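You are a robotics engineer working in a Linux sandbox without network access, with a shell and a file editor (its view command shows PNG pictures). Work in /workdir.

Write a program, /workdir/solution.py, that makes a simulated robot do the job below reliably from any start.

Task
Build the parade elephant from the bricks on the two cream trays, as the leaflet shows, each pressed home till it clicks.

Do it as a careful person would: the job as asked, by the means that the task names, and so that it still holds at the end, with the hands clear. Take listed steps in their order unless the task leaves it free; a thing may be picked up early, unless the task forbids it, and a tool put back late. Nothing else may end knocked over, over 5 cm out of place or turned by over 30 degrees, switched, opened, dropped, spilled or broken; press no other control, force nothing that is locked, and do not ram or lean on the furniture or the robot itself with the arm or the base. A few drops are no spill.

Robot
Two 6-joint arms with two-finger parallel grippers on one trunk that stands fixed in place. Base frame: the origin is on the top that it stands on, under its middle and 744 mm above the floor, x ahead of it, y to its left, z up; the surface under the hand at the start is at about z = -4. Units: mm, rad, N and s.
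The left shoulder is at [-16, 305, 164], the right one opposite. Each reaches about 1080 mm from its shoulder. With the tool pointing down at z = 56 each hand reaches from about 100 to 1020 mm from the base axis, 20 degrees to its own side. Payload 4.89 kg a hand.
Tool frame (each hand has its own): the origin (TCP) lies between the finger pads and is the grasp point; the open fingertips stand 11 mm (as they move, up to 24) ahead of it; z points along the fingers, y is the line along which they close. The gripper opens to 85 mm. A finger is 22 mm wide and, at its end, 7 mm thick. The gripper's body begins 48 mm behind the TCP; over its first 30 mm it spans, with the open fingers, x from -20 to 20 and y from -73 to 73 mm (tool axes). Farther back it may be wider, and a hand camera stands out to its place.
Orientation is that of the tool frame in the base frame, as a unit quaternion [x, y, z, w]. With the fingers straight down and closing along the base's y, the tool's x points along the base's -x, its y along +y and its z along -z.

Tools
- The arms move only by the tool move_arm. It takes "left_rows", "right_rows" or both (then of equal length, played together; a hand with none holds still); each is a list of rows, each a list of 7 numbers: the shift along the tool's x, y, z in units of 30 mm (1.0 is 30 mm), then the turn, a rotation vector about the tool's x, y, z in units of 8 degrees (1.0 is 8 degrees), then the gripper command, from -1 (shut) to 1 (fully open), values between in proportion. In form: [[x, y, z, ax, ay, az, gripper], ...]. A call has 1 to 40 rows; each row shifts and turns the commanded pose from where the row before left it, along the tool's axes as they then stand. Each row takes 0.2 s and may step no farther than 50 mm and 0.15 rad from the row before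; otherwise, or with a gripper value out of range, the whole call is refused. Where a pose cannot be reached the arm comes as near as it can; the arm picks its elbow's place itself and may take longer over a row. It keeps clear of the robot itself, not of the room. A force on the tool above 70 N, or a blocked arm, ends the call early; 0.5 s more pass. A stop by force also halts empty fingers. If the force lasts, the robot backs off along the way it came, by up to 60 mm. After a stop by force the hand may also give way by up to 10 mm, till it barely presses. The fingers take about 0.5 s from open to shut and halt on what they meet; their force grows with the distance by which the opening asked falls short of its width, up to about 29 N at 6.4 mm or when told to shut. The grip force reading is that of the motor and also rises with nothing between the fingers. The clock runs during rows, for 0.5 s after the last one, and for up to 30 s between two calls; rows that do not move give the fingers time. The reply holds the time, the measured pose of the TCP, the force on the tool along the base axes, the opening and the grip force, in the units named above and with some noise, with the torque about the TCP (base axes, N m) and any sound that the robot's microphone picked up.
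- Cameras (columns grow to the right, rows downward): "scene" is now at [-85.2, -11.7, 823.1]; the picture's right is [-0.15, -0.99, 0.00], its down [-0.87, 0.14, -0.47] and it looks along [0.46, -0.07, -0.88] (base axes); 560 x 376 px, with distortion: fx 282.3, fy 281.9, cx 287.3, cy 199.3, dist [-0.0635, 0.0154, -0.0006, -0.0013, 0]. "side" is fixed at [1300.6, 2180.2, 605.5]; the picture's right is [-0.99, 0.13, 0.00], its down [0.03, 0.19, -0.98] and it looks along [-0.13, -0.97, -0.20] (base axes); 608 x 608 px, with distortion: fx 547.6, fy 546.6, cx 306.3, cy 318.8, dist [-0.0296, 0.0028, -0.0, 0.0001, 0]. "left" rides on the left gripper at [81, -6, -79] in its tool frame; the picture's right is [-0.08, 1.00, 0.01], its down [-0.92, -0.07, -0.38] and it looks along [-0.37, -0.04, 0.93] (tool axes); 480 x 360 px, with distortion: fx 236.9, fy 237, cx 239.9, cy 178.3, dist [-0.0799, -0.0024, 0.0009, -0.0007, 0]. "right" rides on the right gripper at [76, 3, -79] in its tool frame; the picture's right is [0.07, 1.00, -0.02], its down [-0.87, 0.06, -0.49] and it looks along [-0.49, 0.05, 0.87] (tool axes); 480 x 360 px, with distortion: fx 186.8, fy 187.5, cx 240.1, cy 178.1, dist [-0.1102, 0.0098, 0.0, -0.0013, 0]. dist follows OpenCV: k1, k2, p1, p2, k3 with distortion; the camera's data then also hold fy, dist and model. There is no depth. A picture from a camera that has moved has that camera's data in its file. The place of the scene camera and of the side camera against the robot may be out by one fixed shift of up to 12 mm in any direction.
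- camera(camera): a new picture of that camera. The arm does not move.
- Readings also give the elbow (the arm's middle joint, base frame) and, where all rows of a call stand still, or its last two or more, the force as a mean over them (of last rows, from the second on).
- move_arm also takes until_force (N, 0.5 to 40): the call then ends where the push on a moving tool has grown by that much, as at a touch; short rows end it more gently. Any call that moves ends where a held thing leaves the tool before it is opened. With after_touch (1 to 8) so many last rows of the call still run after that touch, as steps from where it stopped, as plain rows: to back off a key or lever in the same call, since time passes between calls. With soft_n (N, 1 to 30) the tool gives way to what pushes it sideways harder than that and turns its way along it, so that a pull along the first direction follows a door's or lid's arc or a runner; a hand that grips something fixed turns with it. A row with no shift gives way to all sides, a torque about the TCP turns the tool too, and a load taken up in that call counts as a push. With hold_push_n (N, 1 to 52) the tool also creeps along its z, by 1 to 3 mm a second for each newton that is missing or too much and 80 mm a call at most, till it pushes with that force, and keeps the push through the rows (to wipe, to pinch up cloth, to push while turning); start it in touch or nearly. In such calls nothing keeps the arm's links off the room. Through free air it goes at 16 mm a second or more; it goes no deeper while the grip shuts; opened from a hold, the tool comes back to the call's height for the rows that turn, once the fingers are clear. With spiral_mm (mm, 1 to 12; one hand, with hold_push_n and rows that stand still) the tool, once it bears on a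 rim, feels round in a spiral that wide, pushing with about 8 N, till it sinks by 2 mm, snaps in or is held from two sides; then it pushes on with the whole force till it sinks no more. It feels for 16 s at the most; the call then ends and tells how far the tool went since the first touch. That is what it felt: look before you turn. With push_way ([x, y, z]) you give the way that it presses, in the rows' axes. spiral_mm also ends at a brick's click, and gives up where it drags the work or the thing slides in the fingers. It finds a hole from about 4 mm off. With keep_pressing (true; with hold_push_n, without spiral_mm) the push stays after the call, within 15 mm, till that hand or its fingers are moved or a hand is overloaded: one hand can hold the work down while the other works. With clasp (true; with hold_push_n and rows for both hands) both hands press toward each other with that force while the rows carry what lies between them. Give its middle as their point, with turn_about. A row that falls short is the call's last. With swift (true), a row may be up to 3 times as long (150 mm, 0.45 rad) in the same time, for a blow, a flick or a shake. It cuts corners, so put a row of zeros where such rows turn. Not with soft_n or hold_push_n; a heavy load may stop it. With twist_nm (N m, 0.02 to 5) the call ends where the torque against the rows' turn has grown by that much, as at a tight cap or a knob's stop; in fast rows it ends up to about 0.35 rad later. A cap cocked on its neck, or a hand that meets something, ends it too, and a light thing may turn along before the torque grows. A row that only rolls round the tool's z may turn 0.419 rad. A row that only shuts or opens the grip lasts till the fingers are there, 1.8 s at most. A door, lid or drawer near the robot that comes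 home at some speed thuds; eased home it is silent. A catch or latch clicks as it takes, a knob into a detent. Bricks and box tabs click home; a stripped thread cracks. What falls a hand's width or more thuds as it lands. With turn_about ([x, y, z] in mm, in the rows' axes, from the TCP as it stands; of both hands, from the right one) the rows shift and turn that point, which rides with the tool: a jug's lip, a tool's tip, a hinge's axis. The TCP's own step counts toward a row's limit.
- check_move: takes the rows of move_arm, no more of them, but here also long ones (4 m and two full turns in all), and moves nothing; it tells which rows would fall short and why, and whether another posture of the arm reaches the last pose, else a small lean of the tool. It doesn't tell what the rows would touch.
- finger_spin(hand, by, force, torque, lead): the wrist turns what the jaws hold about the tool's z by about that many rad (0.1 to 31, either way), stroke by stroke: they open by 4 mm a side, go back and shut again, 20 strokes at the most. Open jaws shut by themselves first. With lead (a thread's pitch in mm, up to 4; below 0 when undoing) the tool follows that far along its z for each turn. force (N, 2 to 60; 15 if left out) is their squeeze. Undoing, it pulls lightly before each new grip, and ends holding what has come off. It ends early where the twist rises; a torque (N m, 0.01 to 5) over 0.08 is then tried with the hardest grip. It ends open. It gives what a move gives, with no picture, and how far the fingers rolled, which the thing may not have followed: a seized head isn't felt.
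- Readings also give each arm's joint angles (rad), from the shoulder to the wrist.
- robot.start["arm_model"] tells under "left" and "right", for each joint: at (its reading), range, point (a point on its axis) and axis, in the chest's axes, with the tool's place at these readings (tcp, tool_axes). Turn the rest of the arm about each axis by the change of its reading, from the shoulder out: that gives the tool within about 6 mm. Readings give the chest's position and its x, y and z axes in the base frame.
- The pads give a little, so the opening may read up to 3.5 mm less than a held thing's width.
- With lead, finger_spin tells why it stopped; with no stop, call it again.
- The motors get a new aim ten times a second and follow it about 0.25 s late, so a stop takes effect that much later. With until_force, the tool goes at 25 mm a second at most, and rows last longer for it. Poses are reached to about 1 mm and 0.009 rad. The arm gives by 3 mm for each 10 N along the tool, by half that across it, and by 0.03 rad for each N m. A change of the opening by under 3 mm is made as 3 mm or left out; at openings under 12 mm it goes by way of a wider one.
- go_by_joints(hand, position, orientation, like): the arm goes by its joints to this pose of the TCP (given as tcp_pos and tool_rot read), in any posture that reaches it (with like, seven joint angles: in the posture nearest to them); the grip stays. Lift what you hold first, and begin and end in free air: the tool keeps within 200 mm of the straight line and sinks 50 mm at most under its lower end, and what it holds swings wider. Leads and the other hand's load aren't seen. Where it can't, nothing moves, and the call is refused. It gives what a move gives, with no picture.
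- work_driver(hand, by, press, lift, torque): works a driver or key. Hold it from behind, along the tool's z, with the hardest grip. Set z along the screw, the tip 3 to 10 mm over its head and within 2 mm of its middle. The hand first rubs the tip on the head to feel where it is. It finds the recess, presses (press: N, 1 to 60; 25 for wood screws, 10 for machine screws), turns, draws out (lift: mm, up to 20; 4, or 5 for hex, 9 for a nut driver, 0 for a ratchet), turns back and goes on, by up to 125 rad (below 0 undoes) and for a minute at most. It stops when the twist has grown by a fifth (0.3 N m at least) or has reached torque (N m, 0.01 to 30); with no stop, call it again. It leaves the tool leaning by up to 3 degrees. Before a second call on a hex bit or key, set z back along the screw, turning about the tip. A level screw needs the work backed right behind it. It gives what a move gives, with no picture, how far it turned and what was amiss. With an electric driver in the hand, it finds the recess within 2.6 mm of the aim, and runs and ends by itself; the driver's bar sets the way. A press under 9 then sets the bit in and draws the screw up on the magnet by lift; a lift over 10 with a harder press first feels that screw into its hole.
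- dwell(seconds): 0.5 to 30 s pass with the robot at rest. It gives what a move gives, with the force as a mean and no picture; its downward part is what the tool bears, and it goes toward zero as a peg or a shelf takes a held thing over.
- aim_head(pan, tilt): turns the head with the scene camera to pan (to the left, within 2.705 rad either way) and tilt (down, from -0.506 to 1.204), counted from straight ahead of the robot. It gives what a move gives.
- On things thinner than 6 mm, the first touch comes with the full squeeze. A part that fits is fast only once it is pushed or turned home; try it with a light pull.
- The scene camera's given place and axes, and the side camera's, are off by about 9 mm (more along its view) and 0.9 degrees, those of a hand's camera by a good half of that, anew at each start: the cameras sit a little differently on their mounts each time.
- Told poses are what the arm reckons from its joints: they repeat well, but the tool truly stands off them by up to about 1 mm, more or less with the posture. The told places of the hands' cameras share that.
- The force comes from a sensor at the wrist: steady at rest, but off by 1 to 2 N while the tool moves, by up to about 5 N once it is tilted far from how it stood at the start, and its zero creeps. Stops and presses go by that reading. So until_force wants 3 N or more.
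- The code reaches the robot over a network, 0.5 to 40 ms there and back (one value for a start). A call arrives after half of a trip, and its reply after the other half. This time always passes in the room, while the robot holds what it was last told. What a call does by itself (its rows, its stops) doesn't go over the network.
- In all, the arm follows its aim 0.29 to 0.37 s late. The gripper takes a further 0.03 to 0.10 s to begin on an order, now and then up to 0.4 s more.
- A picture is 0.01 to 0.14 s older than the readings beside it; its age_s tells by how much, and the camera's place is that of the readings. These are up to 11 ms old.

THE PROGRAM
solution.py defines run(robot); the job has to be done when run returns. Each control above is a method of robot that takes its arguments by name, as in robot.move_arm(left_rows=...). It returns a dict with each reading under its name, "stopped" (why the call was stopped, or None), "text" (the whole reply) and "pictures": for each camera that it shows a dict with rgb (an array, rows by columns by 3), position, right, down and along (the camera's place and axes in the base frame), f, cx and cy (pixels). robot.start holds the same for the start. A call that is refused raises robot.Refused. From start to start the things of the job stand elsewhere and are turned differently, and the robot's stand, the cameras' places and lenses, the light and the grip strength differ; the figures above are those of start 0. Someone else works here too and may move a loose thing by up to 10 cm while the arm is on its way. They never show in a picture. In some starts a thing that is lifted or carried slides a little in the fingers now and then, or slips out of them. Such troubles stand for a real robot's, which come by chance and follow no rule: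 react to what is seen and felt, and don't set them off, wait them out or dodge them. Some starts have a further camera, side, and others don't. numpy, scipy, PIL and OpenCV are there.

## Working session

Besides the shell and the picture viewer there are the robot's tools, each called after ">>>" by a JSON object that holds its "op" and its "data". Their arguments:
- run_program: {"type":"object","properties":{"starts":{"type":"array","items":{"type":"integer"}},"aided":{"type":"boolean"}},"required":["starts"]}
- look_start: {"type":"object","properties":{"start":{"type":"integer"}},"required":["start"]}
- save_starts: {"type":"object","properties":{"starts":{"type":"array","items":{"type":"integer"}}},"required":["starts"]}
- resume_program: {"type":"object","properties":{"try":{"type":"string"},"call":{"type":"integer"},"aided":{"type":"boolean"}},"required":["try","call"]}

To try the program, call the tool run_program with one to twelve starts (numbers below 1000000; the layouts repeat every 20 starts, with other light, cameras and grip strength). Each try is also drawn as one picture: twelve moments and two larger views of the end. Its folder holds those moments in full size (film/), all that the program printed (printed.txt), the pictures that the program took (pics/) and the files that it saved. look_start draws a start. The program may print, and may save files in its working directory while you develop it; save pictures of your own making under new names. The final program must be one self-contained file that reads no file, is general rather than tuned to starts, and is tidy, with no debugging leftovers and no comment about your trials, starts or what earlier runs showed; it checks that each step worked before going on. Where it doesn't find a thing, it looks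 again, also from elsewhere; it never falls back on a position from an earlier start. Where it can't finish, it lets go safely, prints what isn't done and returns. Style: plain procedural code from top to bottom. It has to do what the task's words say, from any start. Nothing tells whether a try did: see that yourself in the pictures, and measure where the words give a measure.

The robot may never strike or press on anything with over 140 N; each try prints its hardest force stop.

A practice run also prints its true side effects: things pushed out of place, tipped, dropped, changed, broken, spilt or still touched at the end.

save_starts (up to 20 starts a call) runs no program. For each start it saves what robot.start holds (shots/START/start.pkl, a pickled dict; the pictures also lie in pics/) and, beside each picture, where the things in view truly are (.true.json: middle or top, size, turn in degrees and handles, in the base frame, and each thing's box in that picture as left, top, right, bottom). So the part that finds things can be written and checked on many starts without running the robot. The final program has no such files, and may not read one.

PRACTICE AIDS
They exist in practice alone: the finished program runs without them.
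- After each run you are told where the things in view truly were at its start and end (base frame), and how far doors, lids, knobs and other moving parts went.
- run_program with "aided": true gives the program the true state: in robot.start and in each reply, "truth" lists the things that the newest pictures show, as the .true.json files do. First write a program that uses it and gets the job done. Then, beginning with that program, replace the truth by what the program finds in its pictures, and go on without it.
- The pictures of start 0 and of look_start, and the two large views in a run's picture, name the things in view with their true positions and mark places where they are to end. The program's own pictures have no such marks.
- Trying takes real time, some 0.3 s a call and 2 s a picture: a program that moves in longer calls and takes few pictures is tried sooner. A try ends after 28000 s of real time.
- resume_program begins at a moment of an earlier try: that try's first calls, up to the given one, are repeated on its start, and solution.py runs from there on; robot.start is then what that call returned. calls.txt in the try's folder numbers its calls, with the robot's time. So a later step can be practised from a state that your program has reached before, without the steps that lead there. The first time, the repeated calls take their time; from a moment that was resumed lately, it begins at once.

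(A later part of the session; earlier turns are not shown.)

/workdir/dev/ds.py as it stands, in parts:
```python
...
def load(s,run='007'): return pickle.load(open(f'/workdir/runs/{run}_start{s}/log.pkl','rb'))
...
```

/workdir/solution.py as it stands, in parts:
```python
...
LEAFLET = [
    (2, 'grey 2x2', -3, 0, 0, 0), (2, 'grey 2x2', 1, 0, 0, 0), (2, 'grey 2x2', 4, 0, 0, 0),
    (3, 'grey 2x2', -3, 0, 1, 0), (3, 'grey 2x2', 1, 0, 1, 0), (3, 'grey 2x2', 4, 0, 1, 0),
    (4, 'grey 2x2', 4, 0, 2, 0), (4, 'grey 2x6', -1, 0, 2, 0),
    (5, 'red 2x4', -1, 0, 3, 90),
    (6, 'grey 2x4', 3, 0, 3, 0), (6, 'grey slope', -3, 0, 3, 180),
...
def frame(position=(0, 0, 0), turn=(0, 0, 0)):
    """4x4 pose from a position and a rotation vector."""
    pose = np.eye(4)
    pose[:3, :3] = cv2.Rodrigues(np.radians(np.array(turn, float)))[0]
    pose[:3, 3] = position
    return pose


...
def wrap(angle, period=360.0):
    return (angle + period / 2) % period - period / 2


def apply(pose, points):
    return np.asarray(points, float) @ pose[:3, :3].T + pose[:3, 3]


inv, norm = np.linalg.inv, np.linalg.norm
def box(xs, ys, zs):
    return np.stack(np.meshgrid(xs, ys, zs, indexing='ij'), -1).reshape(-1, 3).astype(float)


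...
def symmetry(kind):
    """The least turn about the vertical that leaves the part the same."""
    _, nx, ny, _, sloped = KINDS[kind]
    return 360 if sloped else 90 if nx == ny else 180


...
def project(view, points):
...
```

>>> {"op": "run_program", "data": {"starts": [100,101,102,103,104,105,106,107,108,109,110,111]}}

```text
start 100: the program ran to its end; ended at 956 s after 642 calls; force stops 0; side effects: none; picture: runs/033_start100/film.png
truly, at the start (base frame, mm): green base plate middle [304.0, -105.0, 1.0], turned -11.0 degrees; grey two-by-two brick middle [223.0, 271.0, 12.0], turned 7.0 degrees; grey two-by-two brick middle [436.0, 178.0, 12.0], turned 153.0 degrees; grey two-by-two brick middle [203.0, -395.0, 12.0], turned -5.0 degrees; grey two-by-two brick middle [363.0, 72.0, 12.0], turned -31.0 degrees; grey two-by-two brick middle [431.0, -382.0, 12.0], turned 32.0 degrees; grey two-by-two brick middle [341.0, 289.0, 12.0], turned -154.0 degrees; grey two-by-six brick middle [379.0, -464.0, 12.0], turned 112.0 degrees; grey two-by-two brick middle [42.0, 73.0, 8.0], turned -4.0 degrees; red two-by-four brick middle [335.0, -281.0, 12.0], turned 37.0 degrees; grey two-by-two sloped brick middle [217.0, -317.0, 12.0], turned -179.0 degrees; grey two-by-four brick middle [434.0, 263.0, 12.0], turned -174.0 degrees; pink two-by-two sloped brick middle [242.0, -434.0, 12.0], turned -135.0 degrees; pink two-by-two sloped brick middle [361.0, -352.0, 12.0], turned -4.0 degrees; grey two-by-two sloped brick middle [237.0, 131.0, 12.0], turned 128.0 degrees; yellow two-by-two brick middle [351.0, 147.0, 12.0], turned -8.0 degrees
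truly, at the end (base frame, mm): green base plate middle [305.0, -102.0, 1.0], turned -9.0 degrees; grey two-by-two brick middle [289.0, -100.0, 33.0], turned -9.0 degrees; grey two-by-two brick middle [352.0, -110.0, 14.0], turned 171.0 degrees; grey two-by-two brick middle [242.0, -92.0, 33.0], turned -9.0 degrees; grey two-by-two brick middle [242.0, -92.0, 14.0], turned -9.0 degrees; grey two-by-two brick middle [289.0, -100.0, 14.0], turned -9.0 degrees; grey two-by-two brick middle [352.0, -110.0, 33.0], turned -99.0 degrees; grey two-by-six brick middle [320.0, -105.0, 53.0], turned 171.0 degrees; grey two-by-two brick middle [242.0, -92.0, 53.0], turned 81.0 degrees; red two-by-four brick middle [320.0, -105.0, 72.0], turned 81.0 degrees; grey two-by-two sloped brick middle [242.0, -92.0, 91.0], turned 171.0 degrees; grey two-by-four brick middle [257.0, -95.0, 72.0], turned 171.0 degrees; pink two-by-two sloped brick middle [271.0, -113.0, 91.0], turned -99.0 degrees; pink two-by-two sloped brick middle [276.0, -81.0, 91.0], turned 81.0 degrees; grey two-by-two sloped brick middle [352.0, -110.0, 72.0], turned -9.0 degrees; yellow two-by-two brick middle [320.0, -105.0, 91.0], turned -9.0 degrees
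The elephant is built.

start 101: the program ran to its end; ended at 850 s after 565 calls; force stops 0; side effects: none; picture: runs/033_start101/film.png
truly, at the start (base frame, mm): green base plate middle [320.0, -35.0, -1.0], turned 154.0 degrees; grey two-by-two brick middle [332.0, -389.0, 9.0], turned -147.0 degrees; grey two-by-two brick middle [331.0, 129.0, 9.0], turned 13.0 degrees; grey two-by-two brick middle [347.0, 300.0, 9.0], turned 146.0 degrees; grey two-by-two brick middle [231.0, 267.0, 9.0], turned -19.0 degrees; grey two-by-two brick middle [357.0, -288.0, 9.0], turned -158.0 degrees; grey two-by-two brick middle [297.0, -304.0, 9.0], turned -37.0 degrees; grey two-by-six brick middle [479.0, -218.0, 9.0], turned 21.0 degrees; grey two-by-two brick middle [151.0, 198.0, 5.0], turned 54.0 degrees; red two-by-four brick middle [484.0, -367.0, 9.0], turned 152.0 degrees; grey two-by-two sloped brick middle [279.0, 321.0, 9.0], turned -75.0 degrees; grey two-by-four brick middle [412.0, 197.0, 9.0], turned -118.0 degrees; pink two-by-two sloped brick middle [321.0, 212.0, 9.0], turned 98.0 degrees; pink two-by-two sloped brick middle [414.0, 336.0, 9.0], turned 82.0 degrees; grey two-by-two sloped brick middle [403.0, -371.0, 9.0], turned -130.0 degrees; yellow two-by-two brick middle [487.0, -310.0, 9.0], turned -123.0 degrees
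truly, at the end (base frame, mm): green base plate middle [318.0, -33.0, -1.0], turned 154.0 degrees; grey two-by-two brick middle [361.0, -54.0, 11.0], turned 154.0 degrees; grey two-by-two brick middle [304.0, -26.0, 31.0], turned 64.0 degrees; grey two-by-two brick middle [361.0, -54.0, 31.0], turned 154.0 degrees; grey two-by-two brick middle [261.0, -5.0, 31.0], turned -26.0 degrees; grey two-by-two brick middle [304.0, -26.0, 11.0], turned 154.0 degrees; grey two-by-two brick middle [261.0, -5.0, 11.0], turned -26.0 degrees; grey two-by-six brick middle [333.0, -40.0, 50.0], turned -26.0 degrees; grey two-by-two brick middle [261.0, -5.0, 50.0], turned 64.0 degrees; red two-by-four brick middle [333.0, -40.0, 69.0], turned -116.0 degrees; grey two-by-two sloped brick middle [361.0, -54.0, 69.0], turned -26.0 degrees; grey two-by-four brick middle [276.0, -12.0, 69.0], turned 154.0 degrees; pink two-by-two sloped brick middle [283.0, -33.0, 88.0], turned -116.0 degrees; pink two-by-two sloped brick middle [297.0, -5.0, 88.0], turned 64.0 degrees; grey two-by-two sloped brick middle [261.0, -5.0, 88.0], turned 154.0 degrees; yellow two-by-two brick middle [333.0, -40.0, 88.0], turned -116.0 degrees
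The elephant is built.

start 102: the program ran to its end; ended at 971 s after 680 calls; force stops 0; side effects: none; picture: runs/033_start102/film.png
truly, at the start (base frame, mm): green base plate middle [422.0, -17.0, 2.0], turned -31.0 degrees; grey two-by-two brick middle [268.0, -277.0, 13.0], turned 92.0 degrees; grey two-by-two brick middle [341.0, -343.0, 13.0], turned 155.0 degrees; grey two-by-two brick middle [378.0, -284.0, 13.0], turned 160.0 degrees; grey two-by-two brick middle [454.0, 180.0, 13.0], turned 42.0 degrees; grey two-by-two brick middle [325.0, 195.0, 13.0], turned 64.0 degrees; grey two-by-two brick middle [480.0, 141.0, 13.0], turned -139.0 degrees; grey two-by-six brick middle [344.0, -204.0, 13.0], turned 87.0 degrees; grey two-by-two brick middle [231.0, 250.0, 9.0], turned 153.0 degrees; red two-by-four brick middle [492.0, 308.0, 13.0], turned -112.0 degrees; grey two-by-two sloped brick middle [228.0, -183.0, 13.0], turned 170.0 degrees; grey two-by-four brick middle [393.0, -215.0, 13.0], turned -92.0 degrees; pink two-by-two sloped brick middle [444.0, 368.0, 13.0], turned 148.0 degrees; pink two-by-two sloped brick middle [381.0, 187.0, 13.0], turned -94.0 degrees; grey two-by-two sloped brick middle [204.0, -281.0, 13.0], turned 172.0 degrees; yellow two-by-two brick middle [527.0, 268.0, 13.0], turned 142.0 degrees
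truly, at the end (base frame, mm): green base plate middle [424.0, -14.0, 2.0], turned -32.0 degrees; grey two-by-two brick middle [369.0, 20.0, 34.0], turned 58.0 degrees; grey two-by-two brick middle [464.0, -39.0, 34.0], turned 148.0 degrees; grey two-by-two brick middle [369.0, 20.0, 15.0], turned 58.0 degrees; grey two-by-two brick middle [410.0, -5.0, 15.0], turned -32.0 degrees; grey two-by-two brick middle [410.0, -5.0, 34.0], turned 58.0 degrees; grey two-by-two brick middle [464.0, -39.0, 15.0], turned -122.0 degrees; grey two-by-six brick middle [437.0, -22.0, 53.0], turned -32.0 degrees; grey two-by-two brick middle [369.0, 20.0, 53.0], turned 148.0 degrees; red two-by-four brick middle [437.0, -22.0, 73.0], turned 58.0 degrees; grey two-by-two sloped brick middle [370.0, 20.0, 92.0], turned 148.0 degrees; grey two-by-four brick middle [383.0, 12.0, 73.0], turned 148.0 degrees; pink two-by-two sloped brick middle [405.0, 17.0, 92.0], turned 58.0 degrees; pink two-by-two sloped brick middle [388.0, -10.0, 92.0], turned -122.0 degrees; grey two-by-two sloped brick middle [465.0, -39.0, 73.0], turned -32.0 degrees; yellow two-by-two brick middle [437.0, -22.0, 92.0], turned 148.0 degrees
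The elephant is built.

start 103: the program ran to its end; ended at 1064 s after 761 calls; force stops 0; side effects: none; picture: runs/033_start103/film.png
truly, at the start (base frame, mm): green base plate middle [383.0, -132.0, -3.0], turned 178.0 degrees; grey two-by-two brick middle [356.0, 217.0, 8.0], turned 58.0 degrees; grey two-by-two brick middle [479.0, 47.0, 8.0], turned -25.0 degrees; grey two-by-two brick middle [280.0, -375.0, 8.0], turned -70.0 degrees; grey two-by-two brick middle [374.0, 288.0, 8.0], turned -10.0 degrees; grey two-by-two brick middle [331.0, -408.0, 8.0], turned -77.0 degrees; grey two-by-two brick middle [380.0, 93.0, 8.0], turned 141.0 degrees; grey two-by-six brick middle [364.0, -283.0, 8.0], turned 84.0 degrees; grey two-by-two brick middle [199.0, 113.0, 4.0], turned -110.0 degrees; red two-by-four brick middle [396.0, -405.0, 8.0], turned -156.0 degrees; grey two-by-two sloped brick middle [241.0, -434.0, 8.0], turned -40.0 degrees; grey two-by-four brick middle [487.0, 232.0, 8.0], turned -84.0 degrees; pink two-by-two sloped brick middle [514.0, 139.0, 8.0], turned 175.0 degrees; pink two-by-two sloped brick middle [335.0, -465.0, 8.0], turned -103.0 degrees; grey two-by-two sloped brick middle [428.0, -261.0, 8.0], turned -114.0 degrees; yellow two-by-two brick middle [331.0, 121.0, 8.0], turned 133.0 degrees
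truly, at the end (base frame, mm): green base plate middle [385.0, -132.0, -3.0], turned 178.0 degrees; grey two-by-two brick middle [337.0, -131.0, 29.0], turned 88.0 degrees; grey two-by-two brick middle [337.0, -131.0, 10.0], turned -2.0 degrees; grey two-by-two brick middle [449.0, -134.0, 29.0], turned -2.0 degrees; grey two-by-two brick middle [449.0, -134.0, 10.0], turned -92.0 degrees; grey two-by-two brick middle [401.0, -133.0, 29.0], turned -92.0 degrees; grey two-by-two brick middle [401.0, -133.0, 10.0], turned 178.0 degrees; grey two-by-six brick middle [369.0, -132.0, 49.0], turned -2.0 degrees; grey two-by-two brick middle [449.0, -134.0, 49.0], turned -92.0 degrees; red two-by-four brick middle [369.0, -132.0, 68.0], turned -92.0 degrees; grey two-by-two sloped brick middle [337.0, -131.0, 68.0], turned 178.0 degrees; grey two-by-four brick middle [433.0, -134.0, 68.0], turned -2.0 degrees; pink two-by-two sloped brick middle [417.0, -117.0, 87.0], turned 88.0 degrees; pink two-by-two sloped brick middle [416.0, -149.0, 87.0], turned -92.0 degrees; grey two-by-two sloped brick middle [449.0, -134.0, 87.0], turned -1.0 degrees; yellow two-by-two brick middle [369.0, -132.0, 87.0], turned 88.0 degrees
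The elephant is built.

start 104: the program ran to its end; ended at 910 s after 557 calls; force stops 0; side effects: none; picture: runs/033_start104/film.png
truly, at the start (base frame, mm): green base plate middle [380.0, 28.0, 2.0], turned 27.0 degrees; grey two-by-two brick middle [401.0, -209.0, 12.0], turned 87.0 degrees; grey two-by-two brick middle [430.0, -131.0, 12.0], turned 33.0 degrees; grey two-by-two brick middle [472.0, 357.0, 12.0], turned 142.0 degrees; grey two-by-two brick middle [456.0, 309.0, 12.0], turned 156.0 degrees; grey two-by-two brick middle [306.0, 402.0, 12.0], turned -106.0 degrees; grey two-by-two brick middle [280.0, -186.0, 12.0], turned -108.0 degrees; grey two-by-six brick middle [368.0, -131.0, 12.0], turned 92.0 degrees; grey two-by-two brick middle [197.0, 162.0, 8.0], turned -87.0 degrees; red two-by-four brick middle [319.0, -127.0, 12.0], turned -90.0 degrees; grey two-by-two sloped brick middle [393.0, 239.0, 12.0], turned 62.0 degrees; grey two-by-four brick middle [457.0, 214.0, 12.0], turned -93.0 degrees; pink two-by-two sloped brick middle [262.0, -309.0, 12.0], turned -177.0 degrees; pink two-by-two sloped brick middle [422.0, 391.0, 12.0], turned 79.0 degrees; grey two-by-two sloped brick middle [346.0, 300.0, 12.0], turned -24.0 degrees; yellow two-by-two brick middle [253.0, -139.0, 12.0], turned 11.0 degrees
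truly, at the end (base frame, mm): green base plate middle [383.0, 30.0, 2.0], turned 26.0 degrees; grey two-by-two brick middle [340.0, 9.0, 34.0], turned 116.0 degrees; grey two-by-two brick middle [440.0, 58.0, 14.0], turned 26.0 degrees; grey two-by-two brick middle [340.0, 9.0, 14.0], turned 116.0 degrees; grey two-by-two brick middle [397.0, 37.0, 14.0], turned -154.0 degrees; grey two-by-two brick middle [397.0, 37.0, 34.0], turned -64.0 degrees; grey two-by-two brick middle [440.0, 58.0, 34.0], turned -154.0 degrees; grey two-by-six brick middle [369.0, 23.0, 53.0], turned -154.0 degrees; grey two-by-two brick middle [440.0, 58.0, 53.0], turned -64.0 degrees; red two-by-four brick middle [369.0, 23.0, 72.0], turned -64.0 degrees; grey two-by-two sloped brick middle [441.0, 58.0, 91.0], turned 26.0 degrees; grey two-by-four brick middle [426.0, 51.0, 72.0], turned -154.0 degrees; pink two-by-two sloped brick middle [405.0, 58.0, 91.0], turned 116.0 degrees; pink two-by-two sloped brick middle [419.0, 29.0, 91.0], turned -64.0 degrees; grey two-by-two sloped brick middle [340.0, 8.0, 72.0], turned -154.0 degrees; yellow two-by-two brick middle [369.0, 23.0, 91.0], turned 26.0 degrees
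The elephant is built.

start 105: the program ran to its end; ended at 873 s after 528 calls; force stops 0; side effects: none; picture: runs/033_start105/film.png
truly, at the start (base frame, mm): green base plate middle [332.0, -113.0, -1.0], turned 105.0 degrees; grey two-by-two brick middle [243.0, 280.0, 9.0], turned 19.0 degrees; grey two-by-two brick middle [451.0, -444.0, 9.0], turned -116.0 degrees; grey two-by-two brick middle [250.0, -257.0, 9.0], turned -1.0 degrees; grey two-by-two brick middle [365.0, 175.0, 9.0], turned -108.0 degrees; grey two-by-two brick middle [444.0, -277.0, 9.0], turned -22.0 degrees; grey two-by-two brick middle [446.0, 244.0, 9.0], turned 127.0 degrees; grey two-by-six brick middle [378.0, -278.0, 9.0], turned -89.0 degrees; grey two-by-two brick middle [101.0, 111.0, 5.0], turned -137.0 degrees; red two-by-four brick middle [436.0, 181.0, 9.0], turned 141.0 degrees; grey two-by-two sloped brick middle [334.0, -449.0, 9.0], turned -136.0 degrees; grey two-by-four brick middle [293.0, -288.0, 9.0], turned -129.0 degrees; pink two-by-two sloped brick middle [227.0, 219.0, 9.0], turned -96.0 degrees; pink two-by-two sloped brick middle [299.0, 83.0, 9.0], turned 94.0 degrees; grey two-by-two sloped brick middle [347.0, 118.0, 9.0], turned 71.0 degrees; yellow two-by-two brick middle [248.0, -381.0, 9.0], turned 5.0 degrees
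truly, at the end (base frame, mm): green base plate middle [332.0, -112.0, -1.0], turned 107.0 degrees; grey two-by-two brick middle [314.0, -50.0, 31.0], turned 17.0 degrees; grey two-by-two brick middle [346.0, -158.0, 11.0], turned 17.0 degrees; grey two-by-two brick middle [327.0, -96.0, 31.0], turned 17.0 degrees; grey two-by-two brick middle [346.0, -157.0, 31.0], turned -163.0 degrees; grey two-by-two brick middle [313.0, -50.0, 11.0], turned 107.0 degrees; grey two-by-two brick middle [327.0, -96.0, 11.0], turned 17.0 degrees; grey two-by-six brick middle [337.0, -127.0, 50.0], turned 107.0 degrees; grey two-by-two brick middle [314.0, -50.0, 50.0], turned -163.0 degrees; red two-by-four brick middle [337.0, -127.0, 69.0], turned -163.0 degrees; grey two-by-two sloped brick middle [314.0, -50.0, 88.0], turned 107.0 degrees; grey two-by-four brick middle [318.0, -66.0, 69.0], turned -73.0 degrees; pink two-by-two sloped brick middle [308.0, -86.0, 88.0], turned -163.0 degrees; pink two-by-two sloped brick middle [338.0, -76.0, 88.0], turned 17.0 degrees; grey two-by-two sloped brick middle [346.0, -157.0, 69.0], turned -73.0 degrees; yellow two-by-two brick middle [337.0, -127.0, 88.0], turned 107.0 degrees
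The elephant is built.

start 106: the program ran to its end; ended at 953 s after 605 calls; force stops 0; side effects: none; picture: runs/033_start106/film.png
truly, at the start (base frame, mm): green base plate middle [283.0, -33.0, 5.0], turned 172.0 degrees; grey two-by-two brick middle [166.0, 135.0, 16.0], turned 79.0 degrees; grey two-by-two brick middle [186.0, 301.0, 16.0], turned -150.0 degrees; grey two-by-two brick middle [247.0, 200.0, 16.0], turned -79.0 degrees; grey two-by-two brick middle [313.0, 204.0, 16.0], turned 130.0 degrees; grey two-by-two brick middle [407.0, -388.0, 16.0], turned 21.0 degrees; grey two-by-two brick middle [228.0, -378.0, 16.0], turned -77.0 degrees; grey two-by-six brick middle [363.0, -237.0, 16.0], turned 152.0 degrees; grey two-by-two brick middle [79.0, 250.0, 12.0], turned 162.0 degrees; red two-by-four brick middle [218.0, -265.0, 16.0], turned 11.0 degrees; grey two-by-two sloped brick middle [265.0, 290.0, 16.0], turned -2.0 degrees; grey two-by-four brick middle [359.0, 327.0, 16.0], turned -161.0 degrees; pink two-by-two sloped brick middle [216.0, -330.0, 16.0], turned -106.0 degrees; pink two-by-two sloped brick middle [408.0, -312.0, 16.0], turned 127.0 degrees; grey two-by-two sloped brick middle [321.0, -396.0, 16.0], turned 86.0 degrees; yellow two-by-two brick middle [191.0, 246.0, 16.0], turned -71.0 degrees
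truly, at the end (base frame, mm): green base plate middle [284.0, -34.0, 5.0], turned 172.0 degrees; grey two-by-two brick middle [221.0, -25.0, 37.0], turned 82.0 degrees; grey two-by-two brick middle [332.0, -40.0, 37.0], turned -98.0 degrees; grey two-by-two brick middle [221.0, -25.0, 18.0], turned -98.0 degrees; grey two-by-two brick middle [268.0, -32.0, 18.0], turned 82.0 degrees; grey two-by-two brick middle [332.0, -40.0, 18.0], turned -8.0 degrees; grey two-by-two brick middle [268.0, -31.0, 37.0], turned -98.0 degrees; grey two-by-six brick middle [300.0, -36.0, 56.0], turned 172.0 degrees; grey two-by-two brick middle [221.0, -25.0, 56.0], turned 82.0 degrees; red two-by-four brick middle [300.0, -36.0, 76.0], turned 82.0 degrees; grey two-by-two sloped brick middle [221.0, -25.0, 95.0], turned 172.0 degrees; grey two-by-four brick middle [237.0, -27.0, 76.0], turned 172.0 degrees; pink two-by-two sloped brick middle [250.0, -45.0, 95.0], turned -98.0 degrees; pink two-by-two sloped brick middle [255.0, -14.0, 95.0], turned 83.0 degrees; grey two-by-two sloped brick middle [332.0, -40.0, 76.0], turned -7.0 degrees; yellow two-by-two brick middle [300.0, -36.0, 95.0], turned -98.0 degrees
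The elephant is built.

start 107: the program ran to its end; ended at 890 s after 600 calls; force stops 0; side effects: none; picture: runs/033_start107/film.png
truly, at the start (base frame, mm): green base plate middle [230.0, -61.0, 5.0], turned 5.0 degrees; grey two-by-two brick middle [289.0, -395.0, 16.0], turned -4.0 degrees; grey two-by-two brick middle [212.0, -291.0, 16.0], turned 30.0 degrees; grey two-by-two brick middle [449.0, 179.0, 16.0], turned 168.0 degrees; grey two-by-two brick middle [239.0, -420.0, 16.0], turned 103.0 degrees; grey two-by-two brick middle [352.0, -390.0, 16.0], turned 88.0 degrees; grey two-by-two brick middle [314.0, 255.0, 16.0], turned -52.0 degrees; grey two-by-six brick middle [366.0, -269.0, 16.0], turned -137.0 degrees; grey two-by-two brick middle [109.0, 173.0, 12.0], turned 47.0 degrees; red two-by-four brick middle [280.0, -221.0, 16.0], turned 95.0 degrees; grey two-by-two sloped brick middle [247.0, 248.0, 16.0], turned -20.0 degrees; grey two-by-four brick middle [361.0, 307.0, 16.0], turned -122.0 degrees; pink two-by-two sloped brick middle [427.0, 272.0, 16.0], turned 144.0 degrees; pink two-by-two sloped brick middle [427.0, 352.0, 16.0], turned 35.0 degrees; grey two-by-two sloped brick middle [238.0, 140.0, 16.0], turned -90.0 degrees; yellow two-by-two brick middle [222.0, -349.0, 16.0], turned -91.0 degrees
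truly, at the end (base frame, mm): green base plate middle [233.0, -61.0, 5.0], turned 5.0 degrees; grey two-by-two brick middle [297.0, -55.0, 18.0], turned 5.0 degrees; grey two-by-two brick middle [297.0, -55.0, 37.0], turned 5.0 degrees; grey two-by-two brick middle [185.0, -65.0, 18.0], turned -175.0 degrees; grey two-by-two brick middle [185.0, -65.0, 37.0], turned 96.0 degrees; grey two-by-two brick middle [249.0, -59.0, 18.0], turned 95.0 degrees; grey two-by-two brick middle [249.0, -59.0, 37.0], turned -84.0 degrees; grey two-by-six brick middle [217.0, -62.0, 57.0], turned -175.0 degrees; grey two-by-two brick middle [297.0, -55.0, 57.0], turned 95.0 degrees; red two-by-four brick middle [217.0, -62.0, 76.0], turned -84.0 degrees; grey two-by-two sloped brick middle [185.0, -65.0, 76.0], turned -175.0 degrees; grey two-by-four brick middle [281.0, -56.0, 76.0], turned -175.0 degrees; pink two-by-two sloped brick middle [267.0, -74.0, 95.0], turned -84.0 degrees; pink two-by-two sloped brick middle [264.0, -42.0, 95.0], turned 96.0 degrees; grey two-by-two sloped brick middle [297.0, -55.0, 95.0], turned 5.0 degrees; yellow two-by-two brick middle [217.0, -62.0, 95.0], turned 96.0 degrees
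The elephant is built.

start 108: the program ran to its end; ended at 932 s after 549 calls; force stops 0; side effects: none; picture: runs/033_start108/film.png
truly, at the start (base frame, mm): green base plate middle [438.0, -3.0, 3.0], turned -73.0 degrees; grey two-by-two brick middle [298.0, 347.0, 14.0], turned 9.0 degrees; grey two-by-two brick middle [218.0, -241.0, 14.0], turned -144.0 degrees; grey two-by-two brick middle [222.0, -175.0, 14.0], turned 94.0 degrees; grey two-by-two brick middle [496.0, 275.0, 14.0], turned -61.0 degrees; grey two-by-two brick middle [411.0, -193.0, 14.0], turned 131.0 degrees; grey two-by-two brick middle [371.0, 280.0, 14.0], turned -31.0 degrees; grey two-by-six brick middle [359.0, -195.0, 14.0], turned 85.0 degrees; grey two-by-two brick middle [196.0, 156.0, 10.0], turned 146.0 degrees; red two-by-four brick middle [462.0, 214.0, 14.0], turned -114.0 degrees; grey two-by-two sloped brick middle [394.0, 188.0, 14.0], turned -147.0 degrees; grey two-by-four brick middle [289.0, -180.0, 14.0], turned -61.0 degrees; pink two-by-two sloped brick middle [364.0, -290.0, 14.0], turned -32.0 degrees; pink two-by-two sloped brick middle [429.0, 322.0, 14.0], turned 117.0 degrees; grey two-by-two sloped brick middle [488.0, 363.0, 14.0], turned -106.0 degrees; yellow two-by-two brick middle [420.0, -299.0, 14.0], turned -83.0 degrees
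truly, at the end (base frame, mm): green base plate middle [439.0, -5.0, 3.0], turned -73.0 degrees; grey two-by-two brick middle [453.0, -51.0, 35.0], turned -73.0 degrees; grey two-by-two brick middle [421.0, 57.0, 35.0], turned -73.0 degrees; grey two-by-two brick middle [434.0, 11.0, 35.0], turned -163.0 degrees; grey two-by-two brick middle [453.0, -51.0, 16.0], turned -163.0 degrees; grey two-by-two brick middle [434.0, 11.0, 16.0], turned -163.0 degrees; grey two-by-two brick middle [420.0, 57.0, 16.0], turned -73.0 degrees; grey two-by-six brick middle [444.0, -20.0, 54.0], turned 107.0 degrees; grey two-by-two brick middle [421.0, 57.0, 54.0], turned 107.0 degrees; red two-by-four brick middle [444.0, -20.0, 74.0], turned -163.0 degrees; grey two-by-two sloped brick middle [421.0, 57.0, 93.0], turned 106.0 degrees; grey two-by-four brick middle [425.0, 42.0, 74.0], turned 107.0 degrees; pink two-by-two sloped brick middle [415.0, 22.0, 93.0], turned -163.0 degrees; pink two-by-two sloped brick middle [445.0, 31.0, 93.0], turned 16.0 degrees; grey two-by-two sloped brick middle [453.0, -50.0, 74.0], turned -73.0 degrees; yellow two-by-two brick middle [444.0, -20.0, 93.0], turned 17.0 degrees
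The elephant is built.

start 109: the program ran to its end; ended at 1114 s after 690 calls; force stops 0; side effects: none; picture: runs/033_start109/film.png
truly, at the start (base frame, mm): green base plate middle [257.0, -2.0, -1.0], turned 35.0 degrees; grey two-by-two brick middle [377.0, 359.0, 10.0], turned 28.0 degrees; grey two-by-two brick middle [444.0, -280.0, 10.0], turned -60.0 degrees; grey two-by-two brick middle [238.0, -170.0, 10.0], turned -81.0 degrees; grey two-by-two brick middle [290.0, 362.0, 10.0], turned 41.0 degrees; grey two-by-two brick middle [410.0, 175.0, 10.0], turned -72.0 degrees; grey two-by-two brick middle [321.0, 197.0, 10.0], turned 0.0 degrees; grey two-by-six brick middle [350.0, -379.0, 10.0], turned -168.0 degrees; grey two-by-two brick middle [132.0, 206.0, 6.0], turned -95.0 degrees; red two-by-four brick middle [443.0, 345.0, 10.0], turned 90.0 degrees; grey two-by-two sloped brick middle [232.0, -355.0, 10.0], turned 74.0 degrees; grey two-by-four brick middle [242.0, -254.0, 10.0], turned -66.0 degrees; pink two-by-two sloped brick middle [413.0, -180.0, 10.0], turned 128.0 degrees; pink two-by-two sloped brick middle [360.0, 253.0, 10.0], turned 166.0 degrees; grey two-by-two sloped brick middle [213.0, 276.0, 10.0], turned -3.0 degrees; yellow two-by-two brick middle [376.0, -253.0, 10.0], turned 19.0 degrees
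truly, at the end (base frame, mm): green base plate middle [259.0, -2.0, -1.0], turned 38.0 degrees; grey two-by-two brick middle [272.0, 8.0, 12.0], turned 38.0 degrees; grey two-by-two brick middle [221.0, -31.0, 12.0], turned -52.0 degrees; grey two-by-two brick middle [310.0, 37.0, 31.0], turned 38.0 degrees; grey two-by-two brick middle [272.0, 8.0, 31.0], turned 38.0 degrees; grey two-by-two brick middle [310.0, 37.0, 12.0], turned -52.0 degrees; grey two-by-two brick middle [221.0, -31.0, 31.0], turned -142.0 degrees; grey two-by-six brick middle [247.0, -12.0, 51.0], turned -142.0 degrees; grey two-by-two brick middle [310.0, 37.0, 51.0], turned -53.0 degrees; red two-by-four brick middle [247.0, -12.0, 70.0], turned 128.0 degrees; grey two-by-two sloped brick middle [221.0, -31.0, 70.0], turned -142.0 degrees; grey two-by-four brick middle [298.0, 27.0, 70.0], turned 38.0 degrees; pink two-by-two sloped brick middle [275.0, 30.0, 89.0], turned 128.0 degrees; pink two-by-two sloped brick middle [295.0, 5.0, 89.0], turned -53.0 degrees; grey two-by-two sloped brick middle [310.0, 37.0, 89.0], turned 37.0 degrees; yellow two-by-two brick middle [247.0, -12.0, 89.0], turned 38.0 degrees
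The elephant is built.

start 110: the program ran to its end; ended at 982 s after 612 calls; force stops 0; side effects: none; picture: runs/033_start110/film.png
truly, at the start (base frame, mm): green base plate middle [391.0, -33.0, -3.0], turned -164.0 degrees; grey two-by-two brick middle [298.0, 279.0, 7.0], turned -130.0 degrees; grey two-by-two brick middle [434.0, -168.0, 7.0], turned 11.0 degrees; grey two-by-two brick middle [283.0, -207.0, 7.0], turned 27.0 degrees; grey two-by-two brick middle [390.0, 238.0, 7.0], turned -161.0 degrees; grey two-by-two brick middle [488.0, -173.0, 7.0], turned -85.0 degrees; grey two-by-two brick middle [359.0, -337.0, 7.0], turned -76.0 degrees; grey two-by-six brick middle [434.0, -342.0, 7.0], turned 36.0 degrees; grey two-by-two brick middle [153.0, 115.0, 3.0], turned -135.0 degrees; red two-by-four brick middle [430.0, 295.0, 7.0], turned 19.0 degrees; grey two-by-two sloped brick middle [434.0, 159.0, 7.0], turned 66.0 degrees; grey two-by-four brick middle [360.0, -186.0, 7.0], turned 111.0 degrees; pink two-by-two sloped brick middle [499.0, -246.0, 7.0], turned -173.0 degrees; pink two-by-two sloped brick middle [355.0, 195.0, 7.0], turned 139.0 degrees; grey two-by-two sloped brick middle [472.0, 243.0, 7.0], turned 128.0 degrees; yellow two-by-two brick middle [263.0, 330.0, 7.0], turned 60.0 degrees
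truly, at the end (base frame, mm): green base plate middle [395.0, -36.0, -3.0], turned -164.0 degrees; grey two-by-two brick middle [348.0, -49.0, 29.0], turned -74.0 degrees; grey two-by-two brick middle [410.0, -31.0, 10.0], turned 16.0 degrees; grey two-by-two brick middle [410.0, -31.0, 29.0], turned 16.0 degrees; grey two-by-two brick middle [456.0, -18.0, 48.0], turned -74.0 degrees; grey two-by-two brick middle [348.0, -49.0, 10.0], turned -74.0 degrees; grey two-by-two brick middle [456.0, -18.0, 10.0], turned -74.0 degrees; grey two-by-six brick middle [379.0, -40.0, 48.0], turned 16.0 degrees; grey two-by-two brick middle [456.0, -18.0, 29.0], turned -164.0 degrees; red two-by-four brick middle [379.0, -40.0, 67.0], turned -74.0 degrees; grey two-by-two sloped brick middle [456.0, -18.0, 87.0], turned 16.0 degrees; grey two-by-four brick middle [441.0, -23.0, 67.0], turned -164.0 degrees; pink two-by-two sloped brick middle [430.0, -42.0, 87.0], turned -74.0 degrees; pink two-by-two sloped brick middle [421.0, -12.0, 87.0], turned 106.0 degrees; grey two-by-two sloped brick middle [349.0, -49.0, 67.0], turned -164.0 degrees; yellow two-by-two brick middle [379.0, -40.0, 87.0], turned 106.0 degrees
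The elephant is built.

start 111: the program ran to its end; ended at 1002 s after 713 calls; force stops 0; side effects: none; picture: runs/033_start111/film.png
truly, at the start (base frame, mm): green base plate middle [303.0, -45.0, -3.0], turned -168.0 degrees; grey two-by-two brick middle [245.0, 129.0, 7.0], turned 155.0 degrees; grey two-by-two brick middle [389.0, 295.0, 7.0], turned 61.0 degrees; grey two-by-two brick middle [415.0, -273.0, 7.0], turned -43.0 degrees; grey two-by-two brick middle [414.0, 167.0, 7.0], turned 36.0 degrees; grey two-by-two brick middle [463.0, 304.0, 7.0], turned -122.0 degrees; grey two-by-two brick middle [361.0, 344.0, 7.0], turned -80.0 degrees; grey two-by-six brick middle [360.0, -212.0, 7.0], turned 73.0 degrees; grey two-by-two brick middle [160.0, 201.0, 3.0], turned -75.0 degrees; red two-by-four brick middle [300.0, -289.0, 7.0], turned -96.0 degrees; grey two-by-two sloped brick middle [235.0, -189.0, 7.0], turned 118.0 degrees; grey two-by-four brick middle [345.0, 256.0, 7.0], turned -62.0 degrees; pink two-by-two sloped brick middle [474.0, 145.0, 7.0], turned 4.0 degrees; pink two-by-two sloped brick middle [325.0, -362.0, 7.0], turned -60.0 degrees; grey two-by-two sloped brick middle [217.0, -305.0, 7.0], turned 169.0 degrees; yellow two-by-two brick middle [295.0, -167.0, 7.0], turned -97.0 degrees
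truly, at the end (base frame, mm): green base plate middle [303.0, -47.0, -3.0], turned -169.0 degrees; grey two-by-two brick middle [366.0, -35.0, 29.0], turned -169.0 degrees; grey two-by-two brick middle [319.0, -44.0, 9.0], turned 101.0 degrees; grey two-by-two brick middle [256.0, -56.0, 29.0], turned 11.0 degrees; grey two-by-two brick middle [319.0, -44.0, 29.0], turned 11.0 degrees; grey two-by-two brick middle [256.0, -56.0, 9.0], turned -79.0 degrees; grey two-by-two brick middle [366.0, -35.0, 9.0], turned 11.0 degrees; grey two-by-six brick middle [288.0, -50.0, 48.0], turned 11.0 degrees; grey two-by-two brick middle [366.0, -35.0, 48.0], turned 11.0 degrees; red two-by-four brick middle [288.0, -50.0, 67.0], turned -79.0 degrees; grey two-by-two sloped brick middle [256.0, -56.0, 67.0], turned -170.0 degrees; grey two-by-four brick middle [350.0, -38.0, 67.0], turned 11.0 degrees; pink two-by-two sloped brick middle [338.0, -57.0, 86.0], turned -79.0 degrees; pink two-by-two sloped brick middle [332.0, -25.0, 86.0], turned 101.0 degrees; grey two-by-two sloped brick middle [366.0, -35.0, 86.0], turned 11.0 degrees; yellow two-by-two brick middle [288.0, -50.0, 86.0], turned -79.0 degrees
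The elephant is built.
```

```bash
cd /workdir; ls runs/033_start100 runs/033_start100/film; ls runs/033_start100/pics | tail -4; cat runs/033_start100/printed.txt; sed -n 100,112p runs/033_start100/calls.txt | cut -c1-260
```

```text
runs/033_start100:
calls.txt
film
film.png
pics
printed.txt
solution.py

runs/033_start100/film:
00_0s.png
01_39s.png
02_76s.png
03_118s.png
04_167s.png
05_232s.png
06_322s.png
07_447s.png
08_622s.png
09_729s.png
10_858s.png
11_956s.png
686_left.json
686_left.png
695_left.json
695_left.png
The elephant is built.
100 146.6 s move_arm
101 149.2 s move_arm
102 149.2 s camera
103 153.3 s move_arm
104 154.2 s move_arm
105 155.7 s move_arm
106 157.3 s move_arm
107 157.3 s check_move
108 162.6 s move_arm
109 162.6 s check_move
110 165.4 s move_arm
111 165.5 s camera
112 166.8 s check_move
```

View /workdir/runs/033_start100/film.png

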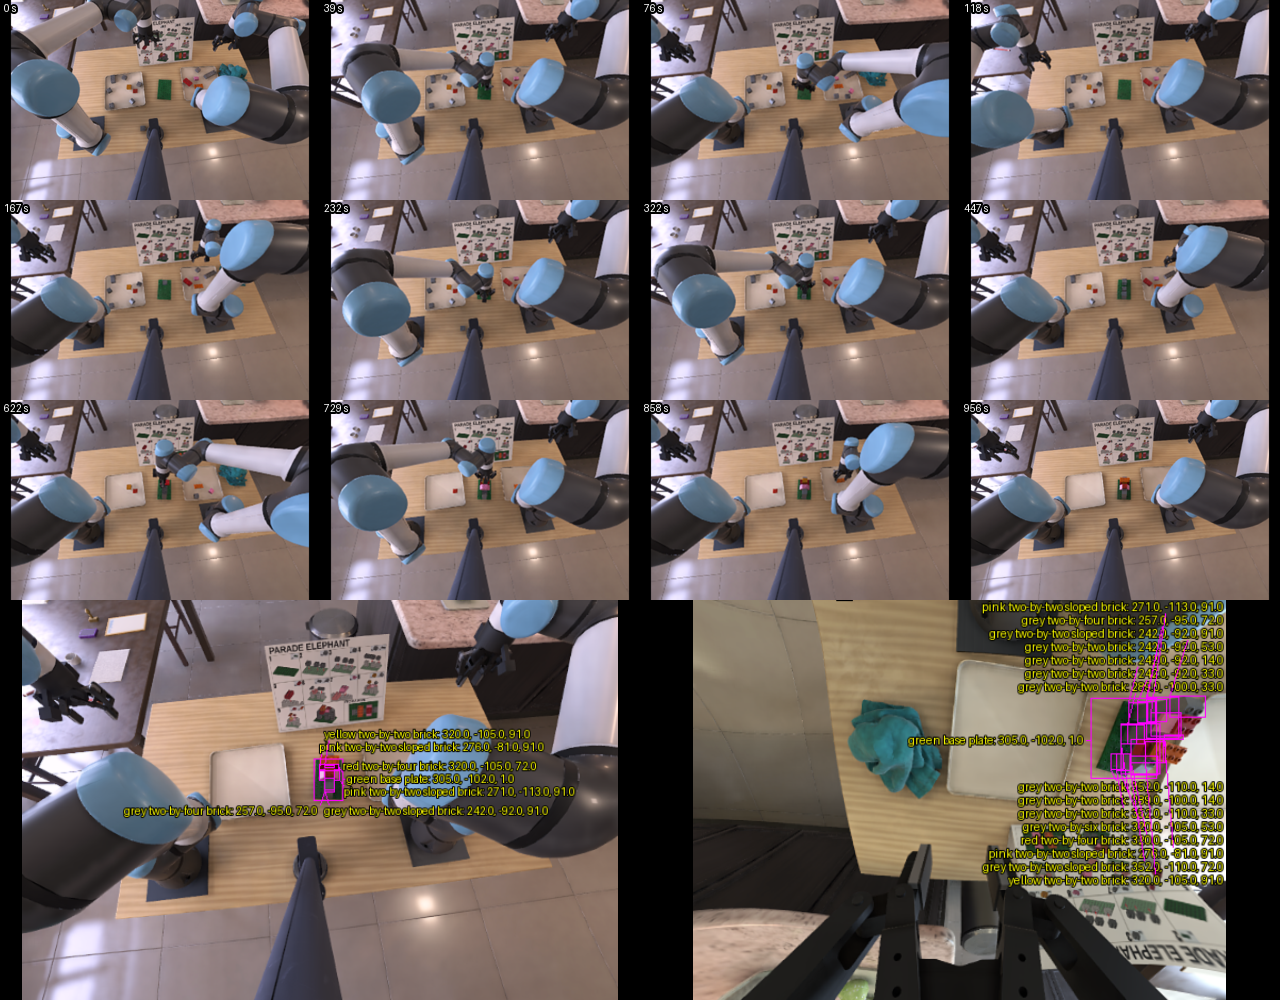

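```bash
cd /workdir && rm -f /tmp/a.png && cat > /tmp/v.py <<'E'
import glob,json,sys,numpy as np,cv2
sys.path.insert(0,'/workdir')
import solution as S
END={100:"305 -102 1 -9|a 289 -100 33 -9|a 352 -110 14 171|a 242 -92 33 -9|a 242 -92 14 -9|a 289 -100 14 -9|a 352 -110 33 -99|b 320 -105 53 171|a 242 -92 53 81|r 320 -105 72 81|s 242 -92 91 171|c 257 -95 72 171|p 271 -113 91 -99|p 276 -81 91 81|s 352 -110 72 -9|y 320 -105 91 -9",
101:"318 -33 -1 154|a 361 -54 11 154|a 304 -26 31 64|a 361 -54 31 154|a 261 -5 31 -26|a 304 -26 11 154|a 261 -5 11 -26|b 333 -40 50 -26|a 261 -5 50 64|r 333 -40 69 -116|s 361 -54 69 -26|c 276 -12 69 154|p 283 -33 88 -116|p 297 -5 88 64|s 261 -5 88 154|y 333 -40 88 -116",
102:"424 -14 2 -32|a 369 20 34 58|a 464 -39 34 148|a 369 20 15 58|a 410 -5 15 -32|a 410 -5 34 58|a 464 -39 15 -122|b 437 -22 53 -32|a 369 20 53 148|r 437 -22 73 58|s 370 20 92 148|c 383 12 73 148|p 405 17 92 58|p 388 -10 92 -122|s 465 -39 73 -32|y 437 -22 92 148",
103:"385 -132 -3 178|a 337 -131 29 88|a 337 -131 10 -2|a 449 -134 29 -2|a 449 -134 10 -92|a 401 -133 29 -92|a 401 -133 10 178|b 369 -132 49 -2|a 449 -134 49 -92|r 369 -132 68 -92|s 337 -131 68 178|c 433 -134 68 -2|p 417 -117 87 88|p 416 -149 87 -92|s 449 -134 87 -1|y 369 -132 87 88",
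104:"383 30 2 26|a 340 9 34 116|a 440 58 14 26|a 340 9 14 116|a 397 37 14 -154|a 397 37 34 -64|a 440 58 34 -154|b 369 23 53 -154|a 440 58 53 -64|r 369 23 72 -64|s 441 58 91 26|c 426 51 72 -154|p 405 58 91 116|p 419 29 91 -64|s 340 8 72 -154|y 369 23 91 26",
105:"332 -112 -1 107|a 314 -50 31 17|a 346 -158 11 17|a 327 -96 31 17|a 346 -157 31 -163|a 313 -50 11 107|a 327 -96 11 17|b 337 -127 50 107|a 314 -50 50 -163|r 337 -127 69 -163|s 314 -50 88 107|c 318 -66 69 -73|p 308 -86 88 -163|p 338 -76 88 17|s 346 -157 69 -73|y 337 -127 88 107",
106:"284 -34 5 172|a 221 -25 37 82|a 332 -40 37 -98|a 221 -25 18 -98|a 268 -32 18 82|a 332 -40 18 -8|a 268 -31 37 -98|b 300 -36 56 172|a 221 -25 56 82|r 300 -36 76 82|s 221 -25 95 172|c 237 -27 76 172|p 250 -45 95 -98|p 255 -14 95 83|s 332 -40 76 -7|y 300 -36 95 -98",
107:"233 -61 5 5|a 297 -55 18 5|a 297 -55 37 5|a 185 -65 18 -175|a 185 -65 37 96|a 249 -59 18 95|a 249 -59 37 -84|b 217 -62 57 -175|a 297 -55 57 95|r 217 -62 76 -84|s 185 -65 76 -175|c 281 -56 76 -175|p 267 -74 95 -84|p 264 -42 95 96|s 297 -55 95 5|y 217 -62 95 96",
108:"439 -5 3 -73|a 453 -51 35 -73|a 421 57 35 -73|a 434 11 35 -163|a 453 -51 16 -163|a 434 11 16 -163|a 420 57 16 -73|b 444 -20 54 107|a 421 57 54 107|r 444 -20 74 -163|s 421 57 93 106|c 425 42 74 107|p 415 22 93 -163|p 445 31 93 16|s 453 -50 74 -73|y 444 -20 93 17",
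109:"259 -2 -1 38|a 272 8 12 38|a 221 -31 12 -52|a 310 37 31 38|a 272 8 31 38|a 310 37 12 -52|a 221 -31 31 -142|b 247 -12 51 -142|a 310 37 51 -53|r 247 -12 70 128|s 221 -31 70 -142|c 298 27 70 38|p 275 30 89 128|p 295 5 89 -53|s 310 37 89 37|y 247 -12 89 38",
110:"395 -36 -3 -164|a 348 -49 29 -74|a 410 -31 10 16|a 410 -31 29 16|a 456 -18 48 -74|a 348 -49 10 -74|a 456 -18 10 -74|b 379 -40 48 16|a 456 -18 29 -164|r 379 -40 67 -74|s 456 -18 87 16|c 441 -23 67 -164|p 430 -42 87 -74|p 421 -12 87 106|s 349 -49 67 -164|y 379 -40 87 106",
111:"303 -47 -3 -169|a 366 -35 29 -169|a 319 -44 9 101|a 256 -56 29 11|a 319 -44 29 11|a 256 -56 9 -79|a 366 -35 9 11|b 288 -50 48 11|a 366 -35 48 11|r 288 -50 67 -79|s 256 -56 67 -170|c 350 -38 67 11|p 338 -57 86 -79|p 332 -25 86 101|s 366 -35 86 11|y 288 -50 86 -79"}
K=dict(a='grey 2x2',b='grey 2x6',c='grey 2x4',r='red 2x4',s='grey slope',p='pink slope',y='yellow 2x2')
def check(run,END):
  tiles=[]
  for st,t in END.items():
    t=t.split('|'); px,py,pz,pa=map(float,t[0].split()); best=None
    for flip in (0,180):
        P=S.frame((px,py,pz-3),(0,0,pa+flip)); errs=[]
        for _,kind,x,y,layer,turn in S.LEAFLET[:15]:
            want=S.apply(P,(x*16,y*16,6+19.2*layer+9.6))
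            c=[(np.array(e.split()[1:4],float)-want,S.wrap(float(e.split()[4])-pa-flip-turn,S.symmetry(kind))) for e in t[1:] if K[e[0]]==kind]
            d,a=min(c,key=lambda v:S.norm(v[0])); errs.append((S.norm(d[:2]),abs(d[2]),abs(a)))
        e=np.max(errs,0)
        if best is None or e[0]<best[0][0]: best=(e,P)
    print(st,'worst xy, z, turn',best[0].round(1))
    f=max(glob.glob(f'runs/{run}_start{st}/pics/*.png'),key=lambda f:int(f.split('/')[-1].split('_')[0])); j=json.load(open(f[:-3]+'json')); im=cv2.imread(f)
    T=S.frame(j['position']); T[:3,:3]=np.array([j['right'],j['down'],j['along']]).T
    v={'pose':T,'lens':(j['f'],j['fy'],j['cx'],j['cy'],*j['dist'])}
    pts=S.project(v,S.apply(best[1],np.vstack([S.box((-80,80),(-48,48),[0]),S.box((-64,80),(-32,32),[112])])))
    c=(pts.min(0)+pts.max(0))/2; w=int(np.ptp(pts,axis=0).max())+10
    tile=cv2.resize(cv2.getRectSubPix(im,(w,w),tuple(map(float,c))),(380,380),interpolation=cv2.INTER_CUBIC)
    cv2.putText(tile,str(st),(5,22),0,0.7,(255,0,0),2); tiles.append(tile)
  while len(tiles)%4: tiles.append(tiles[0]*0)
  cv2.imwrite('/tmp/a.png',np.vstack([np.hstack(tiles[i:i+4]) for i in range(0,len(tiles),4)]))
if __name__=='__main__': check('033',END)
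E
python3 /tmp/v.py
```

```text
100 worst xy, z, turn [0.9 1.  0. ]
101 worst xy, z, turn [1.1 0.6 0. ]
102 worst xy, z, turn [0.8 0.8 0. ]
103 worst xy, z, turn [0.7 1.  1. ]
104 worst xy, z, turn [1.  0.6 0. ]
105 worst xy, z, turn [1.1 0.6 0. ]
106 worst xy, z, turn [0.8 0.8 1. ]
107 worst xy, z, turn [0.8 1.  1. ]
108 worst xy, z, turn [1.3 0.8 1. ]
109 worst xy, z, turn [1.3 1.  1. ]
110 worst xy, z, turn [0.9 0.6 0. ]
111 worst xy, z, turn [0.7 0.6 1. ]
```

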